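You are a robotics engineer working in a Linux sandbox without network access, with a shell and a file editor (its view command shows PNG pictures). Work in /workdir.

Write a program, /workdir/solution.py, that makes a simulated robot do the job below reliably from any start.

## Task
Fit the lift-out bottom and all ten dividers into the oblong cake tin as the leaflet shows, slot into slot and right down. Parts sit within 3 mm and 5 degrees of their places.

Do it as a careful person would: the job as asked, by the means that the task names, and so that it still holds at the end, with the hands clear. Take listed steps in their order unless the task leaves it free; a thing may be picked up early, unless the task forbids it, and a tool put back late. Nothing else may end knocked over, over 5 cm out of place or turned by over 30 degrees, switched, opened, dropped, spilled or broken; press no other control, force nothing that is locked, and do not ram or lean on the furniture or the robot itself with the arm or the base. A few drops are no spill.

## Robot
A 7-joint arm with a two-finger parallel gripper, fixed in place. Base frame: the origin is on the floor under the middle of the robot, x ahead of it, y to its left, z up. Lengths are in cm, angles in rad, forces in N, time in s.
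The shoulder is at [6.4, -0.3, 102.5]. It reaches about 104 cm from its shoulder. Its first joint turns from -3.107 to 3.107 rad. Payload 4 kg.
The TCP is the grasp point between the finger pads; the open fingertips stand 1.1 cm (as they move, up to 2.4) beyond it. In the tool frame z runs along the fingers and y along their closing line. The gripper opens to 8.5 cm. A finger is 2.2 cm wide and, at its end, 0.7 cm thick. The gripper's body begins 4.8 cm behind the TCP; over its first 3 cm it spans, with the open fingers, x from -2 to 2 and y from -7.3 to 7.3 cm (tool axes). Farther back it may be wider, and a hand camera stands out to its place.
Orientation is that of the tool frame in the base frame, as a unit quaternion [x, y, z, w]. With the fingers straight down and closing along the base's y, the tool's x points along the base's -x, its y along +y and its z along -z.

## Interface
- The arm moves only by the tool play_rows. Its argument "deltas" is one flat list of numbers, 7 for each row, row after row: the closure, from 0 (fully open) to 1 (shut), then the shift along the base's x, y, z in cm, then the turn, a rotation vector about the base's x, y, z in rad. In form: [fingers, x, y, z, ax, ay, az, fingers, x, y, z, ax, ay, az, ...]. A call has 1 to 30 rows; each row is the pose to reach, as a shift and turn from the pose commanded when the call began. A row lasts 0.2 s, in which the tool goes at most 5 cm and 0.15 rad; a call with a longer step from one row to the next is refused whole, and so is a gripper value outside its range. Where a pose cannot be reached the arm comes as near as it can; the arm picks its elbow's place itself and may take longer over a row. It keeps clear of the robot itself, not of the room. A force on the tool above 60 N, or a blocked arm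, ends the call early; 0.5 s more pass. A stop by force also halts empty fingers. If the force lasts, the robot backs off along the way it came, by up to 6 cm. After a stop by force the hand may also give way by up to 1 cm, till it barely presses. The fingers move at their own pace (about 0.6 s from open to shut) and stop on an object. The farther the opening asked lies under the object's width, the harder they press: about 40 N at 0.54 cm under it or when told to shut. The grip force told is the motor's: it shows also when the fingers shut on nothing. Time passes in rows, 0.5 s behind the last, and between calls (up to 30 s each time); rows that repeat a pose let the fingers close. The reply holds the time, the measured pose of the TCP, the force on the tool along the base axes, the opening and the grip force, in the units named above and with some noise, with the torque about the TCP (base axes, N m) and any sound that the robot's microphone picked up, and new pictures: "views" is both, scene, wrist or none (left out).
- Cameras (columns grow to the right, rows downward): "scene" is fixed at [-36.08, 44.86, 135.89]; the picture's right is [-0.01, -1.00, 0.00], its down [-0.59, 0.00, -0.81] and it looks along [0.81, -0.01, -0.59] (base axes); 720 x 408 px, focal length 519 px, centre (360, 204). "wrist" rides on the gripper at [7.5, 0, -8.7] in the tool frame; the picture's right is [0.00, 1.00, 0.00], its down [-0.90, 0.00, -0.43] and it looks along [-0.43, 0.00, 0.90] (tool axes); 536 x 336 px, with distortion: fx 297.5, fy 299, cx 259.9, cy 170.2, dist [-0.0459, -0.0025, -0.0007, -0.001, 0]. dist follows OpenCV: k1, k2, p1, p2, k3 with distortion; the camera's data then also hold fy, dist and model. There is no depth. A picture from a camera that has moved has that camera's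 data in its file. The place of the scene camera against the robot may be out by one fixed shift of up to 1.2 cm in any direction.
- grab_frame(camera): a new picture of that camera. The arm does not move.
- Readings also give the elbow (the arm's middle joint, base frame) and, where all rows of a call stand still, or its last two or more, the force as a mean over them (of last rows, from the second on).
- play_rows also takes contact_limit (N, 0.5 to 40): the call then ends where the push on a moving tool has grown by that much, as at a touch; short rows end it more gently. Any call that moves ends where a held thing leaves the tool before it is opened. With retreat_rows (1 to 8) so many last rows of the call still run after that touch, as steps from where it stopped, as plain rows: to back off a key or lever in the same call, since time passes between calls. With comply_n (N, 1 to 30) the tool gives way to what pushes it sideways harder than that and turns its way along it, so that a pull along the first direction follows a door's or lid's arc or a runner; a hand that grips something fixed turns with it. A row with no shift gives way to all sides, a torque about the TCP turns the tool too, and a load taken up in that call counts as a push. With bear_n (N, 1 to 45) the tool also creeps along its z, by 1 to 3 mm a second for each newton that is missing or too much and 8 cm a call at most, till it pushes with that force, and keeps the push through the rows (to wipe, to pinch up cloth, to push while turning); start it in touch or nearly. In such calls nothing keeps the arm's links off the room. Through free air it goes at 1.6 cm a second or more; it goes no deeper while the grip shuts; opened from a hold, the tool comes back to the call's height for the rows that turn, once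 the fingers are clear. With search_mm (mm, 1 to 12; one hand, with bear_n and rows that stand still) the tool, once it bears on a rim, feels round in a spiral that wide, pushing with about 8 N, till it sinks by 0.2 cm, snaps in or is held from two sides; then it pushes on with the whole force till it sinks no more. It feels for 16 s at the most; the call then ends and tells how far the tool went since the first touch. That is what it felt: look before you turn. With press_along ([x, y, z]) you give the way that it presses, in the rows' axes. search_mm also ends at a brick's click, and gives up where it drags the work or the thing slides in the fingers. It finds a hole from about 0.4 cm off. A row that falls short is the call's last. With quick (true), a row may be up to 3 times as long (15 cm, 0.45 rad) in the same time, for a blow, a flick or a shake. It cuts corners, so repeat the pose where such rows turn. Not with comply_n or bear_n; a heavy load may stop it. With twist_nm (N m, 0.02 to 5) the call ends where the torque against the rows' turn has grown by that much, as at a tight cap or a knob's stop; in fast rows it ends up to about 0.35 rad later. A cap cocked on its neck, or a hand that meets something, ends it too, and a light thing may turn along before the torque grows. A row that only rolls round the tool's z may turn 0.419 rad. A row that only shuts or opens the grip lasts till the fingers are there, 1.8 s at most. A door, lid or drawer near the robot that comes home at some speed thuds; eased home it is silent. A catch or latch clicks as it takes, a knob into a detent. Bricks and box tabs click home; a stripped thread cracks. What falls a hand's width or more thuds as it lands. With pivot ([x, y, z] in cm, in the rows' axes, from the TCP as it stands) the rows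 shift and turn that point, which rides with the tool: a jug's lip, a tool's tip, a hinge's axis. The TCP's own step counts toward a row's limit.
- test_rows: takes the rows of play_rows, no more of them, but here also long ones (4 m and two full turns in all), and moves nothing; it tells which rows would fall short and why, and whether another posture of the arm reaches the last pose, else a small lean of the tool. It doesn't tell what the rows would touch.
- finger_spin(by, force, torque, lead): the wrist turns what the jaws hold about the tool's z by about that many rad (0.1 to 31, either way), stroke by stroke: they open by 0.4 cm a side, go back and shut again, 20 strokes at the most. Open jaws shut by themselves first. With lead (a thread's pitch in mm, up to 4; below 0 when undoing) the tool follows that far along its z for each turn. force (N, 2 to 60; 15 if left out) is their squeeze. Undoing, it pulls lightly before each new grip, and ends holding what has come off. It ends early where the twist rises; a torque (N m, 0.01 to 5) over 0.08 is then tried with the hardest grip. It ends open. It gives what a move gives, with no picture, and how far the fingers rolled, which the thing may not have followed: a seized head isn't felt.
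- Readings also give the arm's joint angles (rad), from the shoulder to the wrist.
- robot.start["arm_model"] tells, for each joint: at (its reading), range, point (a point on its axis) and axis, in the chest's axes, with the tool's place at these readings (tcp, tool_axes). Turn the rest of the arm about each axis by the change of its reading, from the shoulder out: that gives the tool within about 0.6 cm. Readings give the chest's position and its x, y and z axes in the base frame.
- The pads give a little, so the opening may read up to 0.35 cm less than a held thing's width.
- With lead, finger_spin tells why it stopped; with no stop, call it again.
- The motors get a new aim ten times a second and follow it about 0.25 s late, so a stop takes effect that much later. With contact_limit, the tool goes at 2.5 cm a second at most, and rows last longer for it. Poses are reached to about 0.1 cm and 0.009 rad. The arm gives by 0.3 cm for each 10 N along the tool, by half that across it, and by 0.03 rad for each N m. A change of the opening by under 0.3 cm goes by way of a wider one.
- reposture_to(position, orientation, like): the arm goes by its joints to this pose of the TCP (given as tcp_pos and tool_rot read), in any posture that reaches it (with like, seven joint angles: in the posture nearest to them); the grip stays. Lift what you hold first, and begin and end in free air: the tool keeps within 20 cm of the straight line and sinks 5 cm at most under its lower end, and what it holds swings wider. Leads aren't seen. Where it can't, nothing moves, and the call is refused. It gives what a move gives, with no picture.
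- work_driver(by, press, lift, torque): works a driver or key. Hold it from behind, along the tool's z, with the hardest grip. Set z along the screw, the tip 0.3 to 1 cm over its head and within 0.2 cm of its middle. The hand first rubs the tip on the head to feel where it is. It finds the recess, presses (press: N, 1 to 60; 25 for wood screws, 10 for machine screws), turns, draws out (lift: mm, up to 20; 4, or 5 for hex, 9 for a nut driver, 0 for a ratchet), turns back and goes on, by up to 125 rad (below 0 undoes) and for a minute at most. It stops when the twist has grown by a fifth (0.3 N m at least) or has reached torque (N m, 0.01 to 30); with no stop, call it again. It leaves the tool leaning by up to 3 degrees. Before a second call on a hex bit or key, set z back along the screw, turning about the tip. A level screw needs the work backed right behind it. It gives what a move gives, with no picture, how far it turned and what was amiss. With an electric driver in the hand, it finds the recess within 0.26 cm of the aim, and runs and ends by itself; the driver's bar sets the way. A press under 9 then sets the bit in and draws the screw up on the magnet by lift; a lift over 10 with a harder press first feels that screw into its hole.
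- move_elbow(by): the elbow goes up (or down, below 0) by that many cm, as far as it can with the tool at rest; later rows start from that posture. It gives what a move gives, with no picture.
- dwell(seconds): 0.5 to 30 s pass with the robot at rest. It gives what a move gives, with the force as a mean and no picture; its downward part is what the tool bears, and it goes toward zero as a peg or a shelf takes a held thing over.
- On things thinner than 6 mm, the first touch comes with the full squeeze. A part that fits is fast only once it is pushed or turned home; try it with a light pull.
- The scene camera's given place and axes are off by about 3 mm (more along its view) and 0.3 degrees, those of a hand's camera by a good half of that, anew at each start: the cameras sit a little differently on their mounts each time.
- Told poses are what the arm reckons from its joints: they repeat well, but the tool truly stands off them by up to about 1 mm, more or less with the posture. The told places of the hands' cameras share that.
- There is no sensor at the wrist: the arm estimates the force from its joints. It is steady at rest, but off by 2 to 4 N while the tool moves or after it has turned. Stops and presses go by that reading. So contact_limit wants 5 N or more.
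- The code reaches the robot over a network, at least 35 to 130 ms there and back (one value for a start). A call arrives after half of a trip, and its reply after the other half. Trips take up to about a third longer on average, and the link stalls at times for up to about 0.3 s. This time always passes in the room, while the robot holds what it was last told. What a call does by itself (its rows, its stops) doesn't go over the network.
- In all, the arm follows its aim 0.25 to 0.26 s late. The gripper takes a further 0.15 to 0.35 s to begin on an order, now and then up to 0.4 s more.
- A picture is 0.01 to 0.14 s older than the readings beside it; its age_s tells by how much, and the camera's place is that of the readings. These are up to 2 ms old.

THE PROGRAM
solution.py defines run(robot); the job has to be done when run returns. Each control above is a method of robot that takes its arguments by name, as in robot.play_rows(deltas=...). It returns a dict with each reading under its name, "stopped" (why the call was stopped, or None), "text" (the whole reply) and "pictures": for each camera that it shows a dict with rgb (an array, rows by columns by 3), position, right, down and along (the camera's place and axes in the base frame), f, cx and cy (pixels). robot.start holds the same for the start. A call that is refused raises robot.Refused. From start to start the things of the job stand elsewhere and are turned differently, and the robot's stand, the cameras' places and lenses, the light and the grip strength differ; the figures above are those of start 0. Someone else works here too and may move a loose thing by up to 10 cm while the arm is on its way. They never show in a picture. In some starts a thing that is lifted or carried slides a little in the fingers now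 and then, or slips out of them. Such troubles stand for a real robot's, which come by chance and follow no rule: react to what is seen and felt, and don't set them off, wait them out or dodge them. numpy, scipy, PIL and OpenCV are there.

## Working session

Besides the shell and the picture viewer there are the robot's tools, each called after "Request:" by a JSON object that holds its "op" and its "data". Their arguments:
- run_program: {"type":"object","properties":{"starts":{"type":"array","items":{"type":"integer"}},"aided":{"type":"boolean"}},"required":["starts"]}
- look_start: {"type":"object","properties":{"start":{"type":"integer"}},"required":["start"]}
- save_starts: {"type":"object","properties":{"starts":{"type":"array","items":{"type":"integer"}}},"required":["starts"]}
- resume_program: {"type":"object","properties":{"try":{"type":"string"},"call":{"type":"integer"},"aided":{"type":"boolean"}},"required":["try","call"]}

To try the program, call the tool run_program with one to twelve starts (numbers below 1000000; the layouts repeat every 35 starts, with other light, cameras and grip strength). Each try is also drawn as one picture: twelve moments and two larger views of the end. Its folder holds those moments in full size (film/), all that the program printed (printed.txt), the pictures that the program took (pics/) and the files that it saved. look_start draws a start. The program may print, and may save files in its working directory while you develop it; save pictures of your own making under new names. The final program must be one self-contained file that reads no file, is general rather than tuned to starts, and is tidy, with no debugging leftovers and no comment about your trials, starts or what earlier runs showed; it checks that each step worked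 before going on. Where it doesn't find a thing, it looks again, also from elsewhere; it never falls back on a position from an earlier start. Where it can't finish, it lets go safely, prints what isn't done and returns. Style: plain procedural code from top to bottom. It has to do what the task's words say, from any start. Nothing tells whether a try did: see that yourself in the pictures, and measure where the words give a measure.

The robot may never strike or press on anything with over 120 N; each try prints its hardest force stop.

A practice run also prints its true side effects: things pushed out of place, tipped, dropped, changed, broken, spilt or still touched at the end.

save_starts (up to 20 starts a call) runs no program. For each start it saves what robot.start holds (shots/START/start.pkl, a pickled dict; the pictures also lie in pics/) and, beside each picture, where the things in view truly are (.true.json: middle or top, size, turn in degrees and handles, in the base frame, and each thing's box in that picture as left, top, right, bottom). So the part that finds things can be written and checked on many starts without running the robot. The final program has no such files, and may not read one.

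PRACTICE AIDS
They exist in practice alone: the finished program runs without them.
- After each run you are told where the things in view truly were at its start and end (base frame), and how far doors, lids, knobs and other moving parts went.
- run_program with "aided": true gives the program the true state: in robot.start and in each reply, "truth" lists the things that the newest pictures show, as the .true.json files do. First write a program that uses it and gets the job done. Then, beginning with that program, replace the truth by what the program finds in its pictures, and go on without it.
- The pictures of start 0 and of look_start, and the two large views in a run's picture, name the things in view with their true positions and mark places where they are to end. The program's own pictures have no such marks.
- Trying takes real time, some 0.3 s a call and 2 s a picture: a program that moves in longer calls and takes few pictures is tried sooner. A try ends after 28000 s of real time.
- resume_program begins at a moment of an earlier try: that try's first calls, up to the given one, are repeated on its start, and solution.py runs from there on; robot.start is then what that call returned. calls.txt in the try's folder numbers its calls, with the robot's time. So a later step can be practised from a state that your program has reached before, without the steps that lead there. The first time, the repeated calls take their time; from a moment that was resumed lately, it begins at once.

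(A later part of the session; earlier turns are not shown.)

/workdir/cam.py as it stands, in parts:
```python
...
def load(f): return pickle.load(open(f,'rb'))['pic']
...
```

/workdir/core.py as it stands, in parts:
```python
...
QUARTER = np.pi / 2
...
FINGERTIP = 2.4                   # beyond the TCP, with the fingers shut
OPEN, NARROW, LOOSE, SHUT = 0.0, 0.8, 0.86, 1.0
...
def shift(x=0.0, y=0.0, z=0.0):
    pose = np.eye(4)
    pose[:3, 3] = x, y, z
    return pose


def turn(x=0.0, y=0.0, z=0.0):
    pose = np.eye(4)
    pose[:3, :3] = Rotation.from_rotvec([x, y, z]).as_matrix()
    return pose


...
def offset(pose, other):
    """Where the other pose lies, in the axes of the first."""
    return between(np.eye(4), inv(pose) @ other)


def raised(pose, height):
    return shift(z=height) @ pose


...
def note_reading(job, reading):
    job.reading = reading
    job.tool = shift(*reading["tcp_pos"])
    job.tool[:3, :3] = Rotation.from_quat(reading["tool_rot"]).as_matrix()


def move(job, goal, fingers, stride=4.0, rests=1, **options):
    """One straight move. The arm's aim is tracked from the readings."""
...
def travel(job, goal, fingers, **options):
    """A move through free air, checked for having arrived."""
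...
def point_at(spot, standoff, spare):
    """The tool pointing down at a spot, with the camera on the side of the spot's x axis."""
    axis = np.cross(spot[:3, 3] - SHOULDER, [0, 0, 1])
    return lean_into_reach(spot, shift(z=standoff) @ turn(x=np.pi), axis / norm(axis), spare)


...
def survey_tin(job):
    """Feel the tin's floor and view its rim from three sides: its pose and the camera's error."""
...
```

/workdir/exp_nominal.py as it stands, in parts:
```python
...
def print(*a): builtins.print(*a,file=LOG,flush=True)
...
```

```bash
cd /workdir; cat dev/harness.py; cat dev/mk.sh dev/sh.sh dev/ed.py dev/stat.py
```

```text
# ======== dev harness ========
import time as _time, pickle as _pickle, builtins as _b
np.set_printoptions(suppress=True,precision=2,linewidth=220,floatmode='fixed')
_LOG=open('log.txt','w'); _J={}
_B=turn(z=-np.pi/4)[:3,:3]
def _log(*a): _b.print(*a,file=_LOG,flush=True)
def _bf(p): return (np.array(p)-_J['o'])@_B
def _truth(cam='scene'):
    if not _J['aided']: return []
    return _J['robot'].grab_frame(camera=cam).get('truth',[])
def _near(key,want,things):
    c=[(_bf(t['centre'])-want,t) for t in things if key in t['name'] and 'board' not in t['name']]
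    if not c: return None
    d,t=min(c,key=lambda x:norm(x[0])); return d,round((t['yaw']+45+45)%90-45,1),t['tilt']
class _Rob:
    def __init__(s,r): s.r=r; s.n=0; s.start=r.start; s.Refused=r.Refused
    def __getattr__(s,k):
        f=getattr(s.r,k)
        def g(**kw):
            s.n+=1; return f(**kw)
        return g
def _wrap(name,after=None,before=None):
    f=globals()[name]
    def g(*a,**k):
        if before: before(*a,**k)
        r=f(*a,**k)
        if after: after(r,*a,**k)
        return r
    globals()[name]=g
_move=move
def move(job,goal,fingers,**k):
    _J['job']=job
    try: _move(job,goal,fingers,**k)
    except Slipped:
        _log('SLIP call',job.robot.n,'t',job.reading['t'],'since grip %.1f'%(job.reading['t']-_J.get('tg',0)),'tcp',_bf(job.tool[:3,3]),job.reading['stopped'])
        if _J['aided']:
            job.robot.dwell(seconds=1.5)
            _log('   AFTER',[(t['name'][:2],_bf(t['centre']),t['yaw'],t['tilt']) for t in _truth() if ('divider' in t['name'] or 'bottom' in t['name']) and 'board' not in t['name'] and (t['tilt']>0 or t['centre'][2] not in(76.2,76.7,77.4))])
        raise
    e=between(goal,job.tool); r=job.reading
    _log('    .',job.robot.n,r['t'],_bf(job.tool[:3,3]),'e',e[:3]@_B,np.round(e[3:]@_B*1000).astype(int),'F',np.round(np.array(r['wrist_force'])@_B).astype(int),'op',r['opening'],(r['stopped'] or '')[:50])
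_search=search
def search(*a):
    r=_search(*a); _J['score']=r[1]; return r
_refine=refine
def refine(*a):
    r=_refine(*a); _J['agree']=r[2]; return r
def _pp(p): return None if p is None else np.r_[_bf(p[:3,3]),(np.degrees(np.arctan2(p[1,0],p[0,0]))+90)%90-45]
_wrap('locate',lambda r,job,view,guess,marks,*a:_log('  locate',len(marks),_pp(r),'score %.2f agree %.2f'%(_J['score'],_J['agree'])))
_wrap('match_board',lambda r,p:_log('  board',_pp(r[0]),'%.2f'%r[1]))
_wrap('survey_tin',lambda r,job:_log('TIN',_pp(job.tin),'agree %.2f'%_J['agree'],'mount',between(np.eye(4),job.mount)*[1,1,1,100,100,100]))
_wrap('press_on',lambda r,job,*a:_log('  press %.2f'%r,'call',job.robot.n))
def _tk(r,job,sheet,hold):
    if r is not None and not hasattr(job,'bottom'):
        _pickle.dump(dict(pic=job.robot.grab_frame(camera='wrist')['pictures']['wrist'],tool=job.tool,mount=job.mount,sheet=sheet),open('pinch%d.pkl'%job.robot.n,'wb'))
    _J['tg']=job.reading['t']; _log('  take',_pp(sheet),None if r is None else offset(hold,r)[[0,2,4]],'call',job.robot.n,'ff',job.reading['finger_force'])
_wrap('take',_tk)
_wrap('lower_divider',lambda r,job,*a:_log('  lowered %.2f'%r,'call',job.robot.n),lambda job,kind,seat,hold,low:_J.update(seat=seat,hold=hold,first=True,kind=kind))
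_wrap('level_divider',lambda r,job,seat,hold:_log('  LEVELLED dz %.2f'%(r[2,3]-hold[2,3]),'call',job.robot.n))
def _sl(r,job,slots,hold):
    _J['bot']=r[1]; _log('  sight tin',offset(job.tin,r[0])[:2],'bottom',offset(job.bottom,r[1])[:2],'hold',-(r[2]@inv(hold))[:2,3],'b',offset(r[0],r[1])[0].round(2))
    _pickle.dump(dict(pic=job.reading['pictures']['wrist'],tool=job.tool,mount=job.mount,tin=job.tin,bottom=job.bottom,hold=hold),open('sight%d.pkl'%job.robot.n,'wb'))
_wrap('sight_long',_sl)
_wrap('lower_bottom',lambda r,job,*a:_log('  bottom lowered',r,'call',job.robot.n))
def _tr(r,job,goal,fingers):
    if job.holding and _J.pop('first',None) and _J['aided'] and (PROBE==2 or PROBE and _J['kind'] is LONG):
        th=_truth(); b=[t for t in th if 'bottom' in t['name']]; c=[t for t in th if 'cake tin' in t['name']]
        if b and c:
            mid=job.tool@inv(_J['hold'])@shift(z=-2)
            want=_bf(b[0]['centre'])+(inv(_J['bot'] if _J['kind'] is LONG else job.bottom)@mid)[:3,3]+[0,0,2.9]
            _log('  HELD',_near('divider',want,th),'b true',(_bf(b[0]['centre'])-_bf(c[0]['centre']))[:2],b[0]['yaw'])
_wrap('trim',_tr)
PROBE=2
_run=run
def run(robot):
    rob=_Rob(robot); _J['robot']=rob; _J['aided']='truth' in robot.start; _J['o']=np.zeros(3)
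    if _J['aided']:
        s=[t for t in robot.start['truth'] if t['name']=='short divider']
        l=[t for t in robot.start['truth'] if t['name']=='long divider']
        if s and l:
            U0=round(((np.array(s[0]['centre'])@_B)[0]-25.5)/5)*5+2; V0=round(((np.array(l[0]['centre'])@_B)[1]-61.5)/5)*5+61.5
            _J['o']=_B@[U0,V0,0]; _log('STAND',U0,V0)
    t0=_time.process_time()
    _run(rob)
    th=_truth()+_truth('wrist')
    _log('END cpu %.0f'%(_time.process_time()-t0),sorted({(t['name'][:2],t['centre'][2],t['tilt']) for t in th if ('divider' in t['name'] or 'bottom' in t['name']) and 'board' not in t['name']}))
#!/bin/bash
# mk.sh [longs]  -> solution.py with harness; "longs" stops after the long dividers
cd /workdir; cat core.py dev/harness.py > solution.py
[ "$1" = longs ] && sed -i 's/for kind in (LONG, SHORT):/for kind in (LONG,):/' solution.py
python3 -m py_compile solution.py
#!/bin/bash
# sh.sh RUN [pattern]  short log
for d in /workdir/runs/$1_start*; do echo "== $(basename $d) $(head -1 $d/log.txt) $(cat $d/printed.txt | tail -2)"; grep -E "${2:-HELD|lowered|LEVEL|SLIP|AFTER|END|None|sight}" $d/log.txt | sed 's/array//g; s/np.float64//g' | cut -c1-170; done
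class Ed:
    def __init__(s,f='/workdir/core.py'): s.f=f; s.s=open(f).read()
    def rep(s,a,b,cnt=1):
        assert s.s.count(a)==cnt,(a,s.s.count(a)); s.s=s.s.replace(a,b)
    def cut(s,a,b,new):
        i=s.s.index(a); j=s.s.index(b,i) if b else len(s.s); s.s=s.s[:i]+new+s.s[j:]
    def save(s): open(s.f,'w').write(s.s)
import sys,glob,re,numpy as np
np.set_printoptions(suppress=True,precision=2,floatmode='fixed',linewidth=200)
L=[];S=[]
for f in sorted(glob.glob(f'/workdir/runs/{sys.argv[1]}_start*/log.txt')):
    l=[];s=[];prev=''
    ff=None
    for line in open(f):
        if 'sight' in line: prev='L'
        if 'ff' in line and 'None' not in line and ff is None: ff=line.split()[-1]
        m=re.search(r'HELD \(array\(\[(.*?)\]\)',line)
        if m: (l if prev=='L' else s).append([float(x) for x in m[1].split(',')]); prev=''
    if l and s: print(f.split('/')[-2],'ff',ff,'long',np.mean(l,0),'short',np.mean(s,0),'max',np.abs(s).max(0))
    L+=l;S+=s
print('long',np.mean(L,0),np.std(L,0),np.abs(L).max(0)); print('short',np.mean(S,0),np.std(S,0),np.abs(S).max(0))
```

View /workdir/start0/pics/000_scene.png

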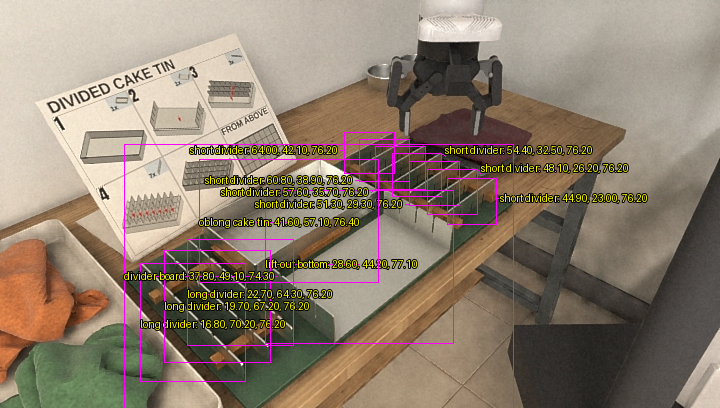

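```bash
cd /workdir && ls runs | tail -15; ls runs/018_start25 | head; ls runs/018_start25/film; python3 - <<'E'
import json
d=json.load(open('shots/0/pics/000_scene.true.json')) if __import__('os').path.exists('shots/0/pics/000_scene.true.json') else None
import glob
print(glob.glob('shots/0/*'),glob.glob('shots/0/pics/*'))
if d:
  for t in (d if isinstance(d,list) else d.get('things',d)): print(t)
E
dev/sh.sh 018 'SLIP|AFTER|take.*None'
```

```text
017_start24
017_start27
017_start9
018_start11
018_start12
018_start13
018_start15
018_start16
018_start18
018_start19
018_start20
018_start21
018_start25
018_start26
018_start28
calls.txt
film
film.png
log.txt
pics
pinch15.pkl
printed.txt
sight37.pkl
sight58.pkl
sight79.pkl
00_0s.png
01_26s.png
02_65s.png
03_90s.png
04_126s.png
05_150s.png
06_205s.png
07_247s.png
08_318s.png
09_384s.png
10_465s.png
11_481s.png
['shots/0/start.pkl', 'shots/0/pics'] ['shots/0/pics/000_wrist.true.json', 'shots/0/pics/000_scene.png', 'shots/0/pics/000_wrist.json', 'shots/0/pics/000_scene.json', 'shots/0/pics/000_scene.true.json', 'shots/0/pics/000_wrist.png']
{'name': 'lift-out bottom', 'centre': [28.6, 44.2, 77.1], 'size': [27.9, 15.6, 5.8], 'yaw': -45.0, 'tilt': 0, 'foot_top_z': [74.2, 80.0], 'box': [265, 190, 453, 343]}
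{'name': 'long divider', 'centre': [16.8, 70.2, 76.2], 'size': [28.0, 0.2, 4.0], 'yaw': 45.0, 'tilt': 0, 'foot_top_z': [74.2, 78.2], 'box': [140, 263, 245, 381]}
{'name': 'long divider', 'centre': [19.7, 67.2, 76.2], 'size': [28.0, 0.2, 4.0], 'yaw': 45.0, 'tilt': 0, 'foot_top_z': [74.2, 78.2], 'box': [164, 250, 270, 362]}
{'name': 'long divider', 'centre': [22.7, 64.3, 76.2], 'size': [28.0, 0.2, 4.0], 'yaw': 45.0, 'tilt': 0, 'foot_top_z': [74.2, 78.2], 'box': [187, 239, 293, 345]}
{'name': 'short divider', 'centre': [44.9, 23.0, 76.2], 'size': [15.6, 0.2, 4.0], 'yaw': -45.0, 'tilt': 0, 'foot_top_z': [74.2, 78.2], 'box': [447, 178, 496, 224]}
{'name': 'short divider', 'centre': [48.1, 26.2, 76.2], 'size': [15.6, 0.2, 4.0], 'yaw': -45.0, 'tilt': 0, 'foot_top_z': [74.2, 78.2], 'box': [427, 169, 477, 214]}
{'name': 'short divider', 'centre': [51.3, 29.3, 76.2], 'size': [15.6, 0.2, 4.0], 'yaw': -45.0, 'tilt': 0, 'foot_top_z': [74.2, 78.2], 'box': [409, 161, 459, 205]}
{'name': 'short divider', 'centre': [54.4, 32.5, 76.2], 'size': [15.6, 0.2, 4.0], 'yaw': -45.0, 'tilt': 0, 'foot_top_z': [74.2, 78.2], 'box': [392, 153, 441, 196]}
{'name': 'short divider', 'centre': [57.6, 35.7, 76.2], 'size': [15.6, 0.2, 4.0], 'yaw': -45.0, 'tilt': 0, 'foot_top_z': [74.2, 78.2], 'box': [375, 146, 425, 189]}
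{'name': 'short divider', 'centre': [60.8, 38.9, 76.2], 'size': [15.6, 0.2, 4.0], 'yaw': -45.0, 'tilt': 0, 'foot_top_z': [74.2, 78.2], 'box': [359, 139, 409, 181]}
{'name': 'short divider', 'centre': [64.0, 42.1, 76.2], 'size': [15.6, 0.2, 4.0], 'yaw': -45.0, 'tilt': 0, 'foot_top_z': [74.2, 78.2], 'box': [344, 132, 394, 173]}
{'name': 'divider board', 'centre': [37.8, 49.1, 74.3], 'size': [64.0, 36.0, 2.6], 'yaw': -45.0, 'tilt': 0, 'foot_top_z': [73.0, 75.6], 'box': [124, 144, 513, 408]}
{'name': 'oblong cake tin', 'centre': [41.6, 57.1, 76.4], 'size': [28.7, 16.4, 4.4], 'yaw': -45.0, 'tilt': 0, 'foot_top_z': [74.2, 78.6], 'box': [199, 159, 378, 282]}
== 018_start11 STAND -8 56.5 The bottom and all ten dividers are in the tin.
== 018_start12 STAND 2 66.5 The bottom and all ten dividers are in the tin.
== 018_start13 STAND 7 66.5 The bottom and all ten dividers are in the tin.
== 018_start15 STAND 7 56.5 The bottom and all ten dividers are in the tin.
== 018_start16 STAND 2 66.5 The bottom and all ten dividers are in the tin.
== 018_start18 STAND 2 56.5 The bottom and all ten dividers are in the tin.
== 018_start19 STAND 7 66.5 The bottom and all ten dividers are in the tin.
== 018_start20 STAND 2 61.5 The bottom and all ten dividers are in the tin.
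SLIP call 117 t 239.6 since grip 3.2 tcp [25.34 -8.91 86.71] stopped in row 5: the held thing left the tool; the commanded pose is now the measured one
   AFTER [('sh', ([23.81, -9.10, 76.20]), -45.0, 4)]
== 018_start21 STAND 2 51.5 The bottom and all ten dividers are in the tin.
== 018_start25 STAND 12 56.5 The bottom and all ten dividers are in the tin.
SLIP call 202 t 429.0 since grip 1.2 tcp [25.30 13.57 80.70] None
   AFTER []
SLIP call 211 t 444.5 since grip 2.8 tcp [25.30 13.55 86.65] None
   AFTER []
== 018_start26 STAND -3 61.5 The bottom and all ten dividers are in the tin.
== 018_start28 STAND -3 56.5 The bottom and all ten dividers are in the tin.
```

```bash
cd /workdir && cat dev/exp_head.py | head -40; cat > dev/e2.py <<'E'

def run(robot):
    job = SimpleNamespace(robot=robot, mount=np.eye(4), holding=False)
    note_reading(job, robot.start); job.aim = job.tool
    survey_tin(job)
    spot = job.tin @ shift(0, 5.5, -2) @ turn(z=QUARTER)
    tool = point_at(spot, FINGERTIP, 0.8)
    travel(job, raised(tool, 6), SHUT, rests=3)
    travel(job, tool, SHUT, stride=1.5)
    goal = point_at(spot @ shift(2.6), FINGERTIP, 0.8)
    move(job, goal, SHUT, stride=0.2, contact_limit=10)
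    print(offset(spot, job.tool), job.reading['stopped'], job.reading['wrist_force'])
    travel(job, tool, SHUT, stride=1.5)
    travel(job, raised(tool, 12), SHUT, stride=1.5)
E
cat core.py dev/e2.py > solution.py
```

```text
# ======== experiment head ========
np.set_printoptions(suppress=True,precision=2,linewidth=220,floatmode='fixed')
_B=turn(z=-np.pi/4)[:3,:3]; _O=np.zeros(3)
def bf(p): return (np.array(p)-_O)@_B
def mk(robot,U0,V0):
    global _O
    _O=_B@[U0,V0,0]
    job=SimpleNamespace(robot=robot,mount=np.eye(4),holding=False); note_reading(job,robot.start); job.aim=job.tool
    return job
def dv(pose,u=0,v=0,z=0): return shift(*(_B@[u,v,z]))@pose
def state(job,tag=''):
    th=job.robot.grab_frame(camera='scene').get('truth',[])
    me=bf(job.tool[:3,3]); out=[]
    for key in('long divider','lift-out','cake tin'):
        c=[t for t in th if key in t['name']]
        if c:
            t=min(c,key=lambda t:norm((bf(t['centre'])-me)[:2])); out.append(f"{key[:4]} {bf(t['centre'])} y{(t['yaw']+90)%90-45:.0f} t{t['tilt']}")
    print(tag,'tcp',me,'F',np.round(np.array(job.reading['wrist_force'])@_B).astype(int),'|',' | '.join(out),'STOP' if job.reading['stopped'] else '')
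```

Request:
{"op": "run_program", "data": {"starts": [0], "aided": true}}

```text
start 0: the program crashed; ended at 46 s after 15 calls; force stops 0; side effects: none; picture: runs/019_start0/film.png
truly, at the start (base frame, cm): lift-out bottom middle [28.6, 44.2, 77.1], turned -45.0 degrees; long divider middle [16.8, 70.2, 76.2], turned 45.0 degrees; long divider middle [19.7, 67.2, 76.2], turned 45.0 degrees; long divider middle [22.7, 64.3, 76.2], turned 45.0 degrees; short divider middle [44.9, 23.0, 76.2], turned -45.0 degrees; short divider middle [48.1, 26.2, 76.2], turned -45.0 degrees; short divider middle [51.3, 29.3, 76.2], turned -45.0 degrees; short divider middle [54.4, 32.5, 76.2], turned -45.0 degrees; short divider middle [57.6, 35.7, 76.2], turned -45.0 degrees; short divider middle [60.8, 38.9, 76.2], turned -45.0 degrees; short divider middle [64.0, 42.1, 76.2], turned -45.0 degrees; divider board middle [37.8, 49.1, 74.3], turned -45.0 degrees; oblong cake tin middle [41.6, 57.1, 76.4], turned -45.0 degrees
truly, at the end (base frame, cm): lift-out bottom middle [28.6, 44.2, 77.1], turned -45.0 degrees; long divider middle [16.8, 70.2, 76.2], turned 45.0 degrees; long divider middle [19.7, 67.2, 76.2], turned 45.0 degrees; long divider middle [22.7, 64.3, 76.2], turned 45.0 degrees; short divider middle [44.9, 23.0, 76.2], turned -45.0 degrees; short divider middle [48.1, 26.2, 76.2], turned -45.0 degrees; short divider middle [51.3, 29.3, 76.2], turned -45.0 degrees; short divider middle [54.4, 32.5, 76.2], turned -45.0 degrees; short divider middle [57.6, 35.7, 76.2], turned -45.0 degrees; short divider middle [60.8, 38.9, 76.2], turned -45.0 degrees; short divider middle [64.0, 42.1, 76.2], turned -45.0 degrees; oblong cake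 tin middle [41.6, 57.2, 76.4], turned -45.0 degrees; divider board middle [37.8, 49.1, 74.3], turned -45.0 degrees; leaflet middle [54.5, 79.0, 86.3], turned -38.0 degrees
[ 1.25075536e+00 -8.56440481e-02  2.38000000e+00 -3.12114567e+00
 -1.12100061e-03 -1.09999639e-01] stopped in row 11: the force on the tool changed by as much as was asked; the commanded pose now lies on the row's line, as far along as the tool got [-0.4, -1.1, -0.8]
Traceback (most recent call last):
  File "solution.py", line 686, in run
    travel(job, raised(tool, 12), SHUT, stride=1.5)
    ~~~~~~^^^^^^^^^^^^^^^^^^^^^^^^^^^^^^^^^^^^^^^^^
  File "solution.py", line 320, in travel
    raise Unfinished(f"the arm did not get where it should ({job.reading['stopped']})")
<run_path>.Unfinished: the arm did not get where it should (None)
```

```bash
cd /workdir; for d in runs/018_start*; do echo "$(basename $d): $(grep -E 'lowered [0-9-]' $d/log.txt | awk '{printf "%s ", $2}')"; done; grep -B3 -A8 -E 'lowered [1-9]' runs/018_start21/log.txt | grep -E 'HELD|lowered|LEVEL' | sed 's/array//g; s/np.float64//g' | cut -c1-140 | head -20; cat dev/pinch_ev.py
```

```text
018_start11: 0.03 -0.03 -0.00 2.20 0.05 0.15 -0.02 -0.01 0.02 0.00 -0.03 
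018_start12: -0.01 -0.02 0.06 -0.01 -0.00 0.03 -0.01 -0.01 -0.12 0.06 
018_start13: -0.01 0.01 0.02 0.12 0.03 0.02 0.04 0.09 0.01 3.33 -0.01 
018_start15: 0.02 0.01 0.03 -0.01 -0.01 0.03 0.03 0.04 0.04 0.03 
018_start16: 0.01 -0.02 0.06 0.01 0.00 0.02 -0.02 -0.00 -0.04 -0.04 
018_start18: 0.03 0.01 0.03 3.35 0.21 0.04 0.02 0.17 0.23 -0.04 0.16 
018_start19: -0.01 0.03 0.12 0.00 3.74 3.68 3.85 0.03 0.07 0.00 -0.02 3.65 0.05 0.03 
018_start20: 0.02 0.00 -0.00 -0.01 0.00 -0.01 3.52 0.01 -0.04 -0.01 -0.07 
018_start21: 0.01 -0.03 -0.00 -0.01 -0.04 -0.04 0.01 0.14 0.01 -0.02 
018_start25: -0.02 0.12 0.04 0.01 0.03 0.03 -0.01 -0.02 3.46 -0.00 0.07 
018_start26: 0.02 0.04 0.02 -0.01 0.00 0.03 -0.01 -0.01 0.01 -0.03 
018_start28: 0.01 0.06 -0.08 -0.05 -0.02 -0.03 0.01 -0.03 0.01 0.02 
import sys,glob,pickle; sys.path.insert(0,'/workdir')
from core import *
np.set_printoptions(suppress=True,precision=2,floatmode='fixed',linewidth=200)
M=np.array(patch_marks(4,13,-7.8,7.8,0.2-WALL_HEIGHT,(0,0,12,0)))
for f in sorted(glob.glob(sys.argv[1])):
    d=pickle.load(open(f,'rb')); v=hand_view(d['pic'],d['tool']); b=d['sheet']@turn(z=-QUARTER)@shift(-WALL_X)
    out=[]
    for off in (0,-3,-1.5,-0.8,0.8,1.5,3):
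        p,s=search(v,d['mount'],b@shift(y=off),M,(0,0.3,0,0),0.1); out+=[s]
        if off==0: e=offset(b,p)[1]
    print(f[5:],'%.2f'%e,np.array(out))
```

```bash
cd /workdir && for s in 19 18 13; do echo == $s; grep -E 'HELD|lowered|LEVEL' runs/018_start$s/log.txt | sed 's/array//g; s/np.float64//g' | cut -c1-150 | tail -n +8; done; python3 dev/stat.py 018
```

```text
== 19
  HELD (([-0.13,  0.16,  0.03]), 0.0, 0) b true [0.07 0.07] -45.0
  lowered 0.00 call 103
  HELD (([-0.09,  0.26, -0.00]), 0.0, 0) b true [0.07 0.07] -45.0
  lowered 3.74 call 118
  LEVELLED dz -0.02 call 123
  HELD (([ 0.01,  0.19, -0.04]), 0.0, 0) b true [0.00 0.14] -45.0
  lowered 3.68 call 126
  LEVELLED dz 0.04 call 131
  HELD (([-0.07,  0.12,  0.01]), 0.0, 0) b true [0.00 0.14] -45.0
  lowered 3.85 call 136
  LEVELLED dz -0.05 call 141
  HELD (([-0.03,  0.15, -0.03]), 0.0, 0) b true [0.00 0.14] -45.0
  lowered 0.03 call 145
  HELD (([-0.13,  0.09,  0.01]), 0.0, 1) b true [0.07 0.07] -45.0
  lowered 0.07 call 160
  HELD (([-0.18,  0.08,  0.04]), 0.0, 0) b true [0.07 0.07] -45.0
  lowered 0.00 call 175
  HELD (([-0.12,  0.12,  0.03]), 0.0, 0) b true [0.07 0.07] -45.0
  lowered -0.02 call 192
  HELD (([-0.14,  0.20, -0.03]), 0.0, 1) b true [0.07 0.07] -45.0
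  lowered 3.65 call 208
  LEVELLED dz -0.00 call 213
  HELD (([-0.12,  0.19,  0.04]), 0.0, 1) b true [0.07 0.07] -45.0
  lowered 0.05 call 217
  HELD (([-0.11,  0.15, -0.04]), 0.0, 1) b true [0.07 0.07] -45.0
  lowered 0.03 call 232
== 18
  HELD (([-0.05,  0.06, -0.33]), 0.0, 4) b true [0.07 0.07] -45.0
  lowered 3.35 call 100
  LEVELLED dz 0.09 call 105
  HELD (([-0.02, -0.06, -0.43]), -1.0, 5) b true [0.00 0.14] -45.0
  lowered 0.21 call 109
  HELD (([-0.00, -0.02, -0.07]), -1.0, 0) b true [0.00 0.14] -45.0
  lowered 0.04 call 124
  HELD (([-0.03,  0.10, -0.00]), 0.0, 0) b true [0.00 0.14] -45.0
  lowered 0.02 call 141
  HELD (([ 0.04, -0.04, -0.36]), -1.0, 4) b true [0.00 0.14] -45.0
  lowered 0.17 call 156
  HELD (([-0.02, -0.04, -0.42]), -1.0, 3) b true [0.00 0.14] -45.0
  lowered 0.23 call 174
  HELD (([ 0.00, -0.15, -0.01]), 0.0, 0) b true [0.00 0.14] -45.0
  lowered -0.04 call 191
  HELD (([-0.06, -0.10,  0.08]), -1.0, 1) b true [0.00 0.14] -45.0
  lowered 0.16 call 206
== 13
  HELD (([ 0.00,  0.09, -0.29]), 0.0, 4) b true [0.00 0.00] -45.0
  lowered 0.12 call 104
  HELD (([-0.03, -0.10, -0.05]), 0.0, 0) b true [0.07 0.07] -45.0
  lowered 0.03 call 120
  HELD (([-0.04, -0.10,  0.03]), 0.0, 1) b true [0.07 0.07] -45.0
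  lowered 0.02 call 135
  HELD (([-0.03, -0.09, -0.01]), 0.0, 0) b true [0.07 0.07] -45.0
  lowered 0.04 call 153
  HELD (([-0.04, -0.09, -0.11]), 0.0, 2) b true [0.07 0.07] -45.0
  lowered 0.09 call 169
  HELD (([-0.05, -0.00, -0.09]), 0.0, 0) b true [0.07 0.07] -45.0
  lowered 0.01 call 185
  HELD (([-0.06,  0.01, -0.47]), 0.0, 5) b true [0.07 0.07] -45.0
  lowered 3.33 call 203
  LEVELLED dz 0.11 call 208
  HELD (([-0.05, -0.11,  0.01]), 0.0, 1) b true [0.07 0.07] -45.0
  lowered -0.01 call 211
018_start11 ff 14.7 long [-0.04  0.01 -0.00] short [-0.10  0.03 -0.05] max [0.12 0.18 0.27]
018_start12 ff 37.6 long [-0.06 -0.02 -0.00] short [-0.02 -0.18  0.00] max [0.08 0.26 0.09]
018_start13 ff 24.2 long [-0.07  0.02 -0.03] short [-0.04 -0.05 -0.12] max [0.06 0.11 0.47]
018_start15 ff 33.4 long [ 0.01 -0.03  0.00] short [-0.12 -0.06 -0.01] max [0.19 0.12 0.09]
018_start16 ff 25.5 long [-0.02 -0.05 -0.02] short [ 0.03 -0.11  0.02] max [0.08 0.16 0.09]
018_start18 ff 24.2 long [ 0.00 -0.05 -0.01] short [-0.02 -0.03 -0.19] max [0.06 0.15 0.43]
018_start19 ff 38.6 long [-0.04  0.04 -0.06] short [-0.10  0.16  0.00] max [0.18 0.26 0.04]
018_start20 ff 31.2 long [-0.06 -0.10  0.01] short [-0.04  0.01 -0.06] max [0.12 0.08 0.42]
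018_start21 ff 19.2 long [-0.04 -0.01 -0.00] short [-0.02 -0.04 -0.04] max [0.05 0.11 0.30]
018_start25 ff 28.1 long [-0.09  0.03 -0.01] short [-0.07 -0.02 -0.06] max [0.14 0.10 0.32]
018_start26 ff 26.4 long [ 0.03  0.03 -0.03] short [ 0.11 -0.07 -0.01] max [0.15 0.12 0.04]
018_start28 ff 21.5 long [-0.01 -0.03 -0.05] short [-0.07 -0.09  0.02] max [0.11 0.16 0.09]
long [-0.03 -0.01 -0.02] [0.05 0.06 0.05] [0.13 0.14 0.13]
short [-0.04 -0.03 -0.04] [0.07 0.10 0.12] [0.19 0.26 0.47]
```

```bash
cd /workdir && python3 - <<'E'
import json,glob,numpy as np
B=np.array([[np.cos(-np.pi/4),-np.sin(-np.pi/4)],[np.sin(-np.pi/4),np.cos(-np.pi/4)]])
for s in range(35):
    d=json.load(open(f'shots/{s}/pics/000_scene.true.json'))
    b=[t for t in d if 'bottom' in t['name']]; c=[t for t in d if t['name']=='short divider']; l=[t for t in d if t['name']=='long divider']
    if b and c and l:
        p=np.array(b[0]['centre'][:2])@B; U0=(np.array(c[0]['centre'][:2])@B)[0]-23.5; V0=(np.array(l[0]['centre'][:2])@B)[1]
        e=p-[U0-3,V0-10]
        if np.abs(e).max()>0.2 or abs(b[0]['yaw']+45)>0.5: print(s,e.round(2),b[0]['yaw'])
E
grep -l 'take.*None' runs/01[3-8]*/log.txt; for f in $(grep -l 'take.*None' runs/01[3-8]*/log.txt); do grep -E 'STAND|take|locate 128|locate 1[0-9][0-9]' $f | head -8 | cut -c1-150; done
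```

```text
runs/017_start17/log.txt
STAND 12 61.5
  take [10.66 -9.99 79.96  0.18] None call 16 ff 0.1
  take [ 13.67 -10.25  79.96   0.10] [-0.05 -0.08 -0.00] call 24 ff 33.4
  take [-21.59  -0.02  78.16   0.20] [0.04 0.05 0.00] call 41 ff 32.9
  take [-25.79  -0.03  78.16   0.22] [-0.00 -0.00  0.00] call 62 ff 33.0
  take [-29.99  -0.06  78.16   0.19] [0.02 0.03 0.00] call 83 ff 32.4Traceback (most recent call last):
  File "<stdin>", line 5, in <module>
TypeError: string indices must be integers, not 'str'
```

```bash
cd /workdir && python3 - <<'E'
import json,glob,numpy as np
B=np.array([[np.cos(-np.pi/4),-np.sin(-np.pi/4)],[np.sin(-np.pi/4),np.cos(-np.pi/4)]])
for s in range(35):
    d=json.load(open(f'shots/{s}/pics/000_scene.true.json'))['things']
    b=[t for t in d if 'bottom' in t['name']]; c=[t for t in d if t['name']=='short divider']; l=[t for t in d if t['name']=='long divider']
    if b and c and l:
        p=np.array(b[0]['centre'][:2])@B; U0=(np.array(c[0]['centre'][:2])@B)[0]-23.5; V0=(np.array(l[0]['centre'][:2])@B)[1]
        e=p-[U0-3,V0-10]
        if np.abs(e).max()>0.2 or abs(b[0]['yaw']+45)>0.5: print(s,e.round(2),b[0]['yaw'])
E
sed -n 1,60p runs/017_start17/log.txt | cut -c1-170 | grep -n -E 'locate|take| 1[0-9] ' | head -30;  for d in runs/01[3-8]_start*; do echo "$(basename $d) $(grep -m1 'take.*ff' $d/log.txt | cut -c1-40)"; done | awk '{printf "%s | ", $0} NR%2==0{print ""}'
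```

```text
7 [ 0.83 -2.66] 136.0
24 [ 2.95 -1.17] 135.0
1:STAND 12 61.5
5:  locate 76 [-3.22  8.34 78.80  0.38] score 0.73 agree 0.76
14:    . 10 38.2 [ -3.15  -2.05 109.95] e [-0.02 -0.03 -0.01] [0 6 2] F [1 1 0] op 8.53 
15:    . 11 41.2 [-3.14 -9.97 93.98] e [-0.05  0.04  0.02] [4 0 0] F [0 0 0] op 8.53 
16:  locate 80 [ -3.19 -10.03  79.96   0.18] score 0.97 agree 0.90
17:    . 12 43.3 [ 10.68 -10.19  84.09] e [ 0.03 -0.06 -0.07] [-7 -3 -3] F [ 0  1 -1] op 1.68 
18:    . 13 46.6 [ 10.63 -10.09  78.21] e [-0.03  0.04  0.05] [-5 -3 -2] F [ 0 -2  2] op 1.68 
19:    . 14 48.8 [ 10.63 -10.09  78.20] e [-0.03  0.04  0.04] [-5 -3 -2] F [ 0 -2  2] op 0.0 
20:    . 15 50.5 [ 10.65 -10.10  78.20] e [-0.01  0.03  0.04] [ 6 -2 -2] F [-1 -1  2] op 1.68 
21:    . 16 52.5 [ 10.68 -10.14  84.11] e [ 0.02 -0.01 -0.05] [2 4 6] F [-1  0  0] op 1.68 
22:  take [10.66 -9.99 79.96  0.18] None call 16 ff 0.1
23:    . 17 55.4 [ -3.12  -2.10 109.93] e [ 0.01 -0.09 -0.03] [-4 -5 -5] F [ 1 -1  1] op 8.53 
24:    . 18 58.5 [-0.26 -9.99 94.01] e [0.02 0.01 0.05] [0 4 6] F [-1 -1  1] op 8.48 
25:  locate 80 [ -0.18 -10.27  79.96   0.10] score 0.96 agree 0.93
26:    . 19 60.4 [ 13.67 -10.42  84.14] e [-0.00 -0.02 -0.02] [ 0 -1 -3] F [1 0 0] op 1.64 
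32:  take [ 13.67 -10.25  79.96   0.10] [-0.05 -0.08 -0.00] call 24 ff 33.4
47:  locate 48 [-3.24  8.11 80.26  0.31] score 0.94 agree 0.96
49:  locate 64 [-21.59  -0.02  78.16   0.20] score 0.81 agree 1.00
53:  take [-21.59  -0.02  78.16   0.20] [0.04 0.05 0.00] call 41 ff 32.9
57:  locate 14 [-3.23  8.28 78.56  0.29] score 1.00 agree 1.00
58:  locate 16 [-3.15  8.11 80.26  0.31] score 1.00 agree 1.00
59:  locate 6 [-11.44  11.97  86.16  -0.03] score 0.63 agree 0.67
013_start0   take [ 10.75 -10.09  80.01  -0.17] [ 0 | 013_start10   take [ 10.95 -10.17  80.08   0.02] [-0 | 
013_start17   take [10.64 -9.95 79.96  0.25] [-0.02  | 013_start24   take [ 13.67 -11.24  79.99   0.40] [ 0 | 
013_start27   take [ 10.86 -10.18  79.94   0.14] [-0 | 013_start9   take [10.85 -9.99 79.99 -0.07] [-0.01  | 
014_start0  | 015_start0  | 
016_start10  | 017_start0   take [ 10.75 -10.05  79.99  -0.13] [ 0 | 
017_start10   take [ 10.93 -10.16  80.09   0.10] [-0 | 017_start17   take [10.66 -9.99 79.96  0.18] None ca | 
017_start24   take [ 13.68 -11.22  79.99   0.43] [-0 | 017_start27   take [ 10.84 -10.18  79.94   0.20] [-0 | 
017_start9   take [10.87 -9.99 79.98 -0.12] [-0.01  | 018_start11   take [10.72 -9.94 80.01  0.16] [0.06 0 | 
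018_start12   take [ 10.78 -10.17  79.97  -0.04] [-0 | 018_start13   take [10.85 -9.95 79.99  0.01] [ 0.02  | 
018_start15   take [ 10.71 -10.17  79.89  -0.20] [0. | 018_start16   take [ 10.91 -10.05  79.94  -0.19] [ 0 | 
018_start18   take [ 10.78 -10.05  79.98  -0.03] [-0 | 018_start19   take [10.67 -9.90 79.96 -0.04] [ 0.04  | 
018_start20   take [ 10.79 -10.03  79.98  -0.19] [-0 | 018_start21   take [ 10.81 -10.12  79.93  -0.02] [ 0 | 
018_start25   take [10.80 -9.96 79.98  0.05] [-0.04  | 018_start26   take [10.90 -9.94 79.98 -0.08] [0.01 0 | 
018_start28   take [ 10.78 -10.22  79.91  -0.08] [-0 | grep: runs/014_start0/log.txt: No such file or directory
grep: runs/015_start0/log.txt: No such file or directory
grep: runs/016_start10/log.txt: No such file or directory
```

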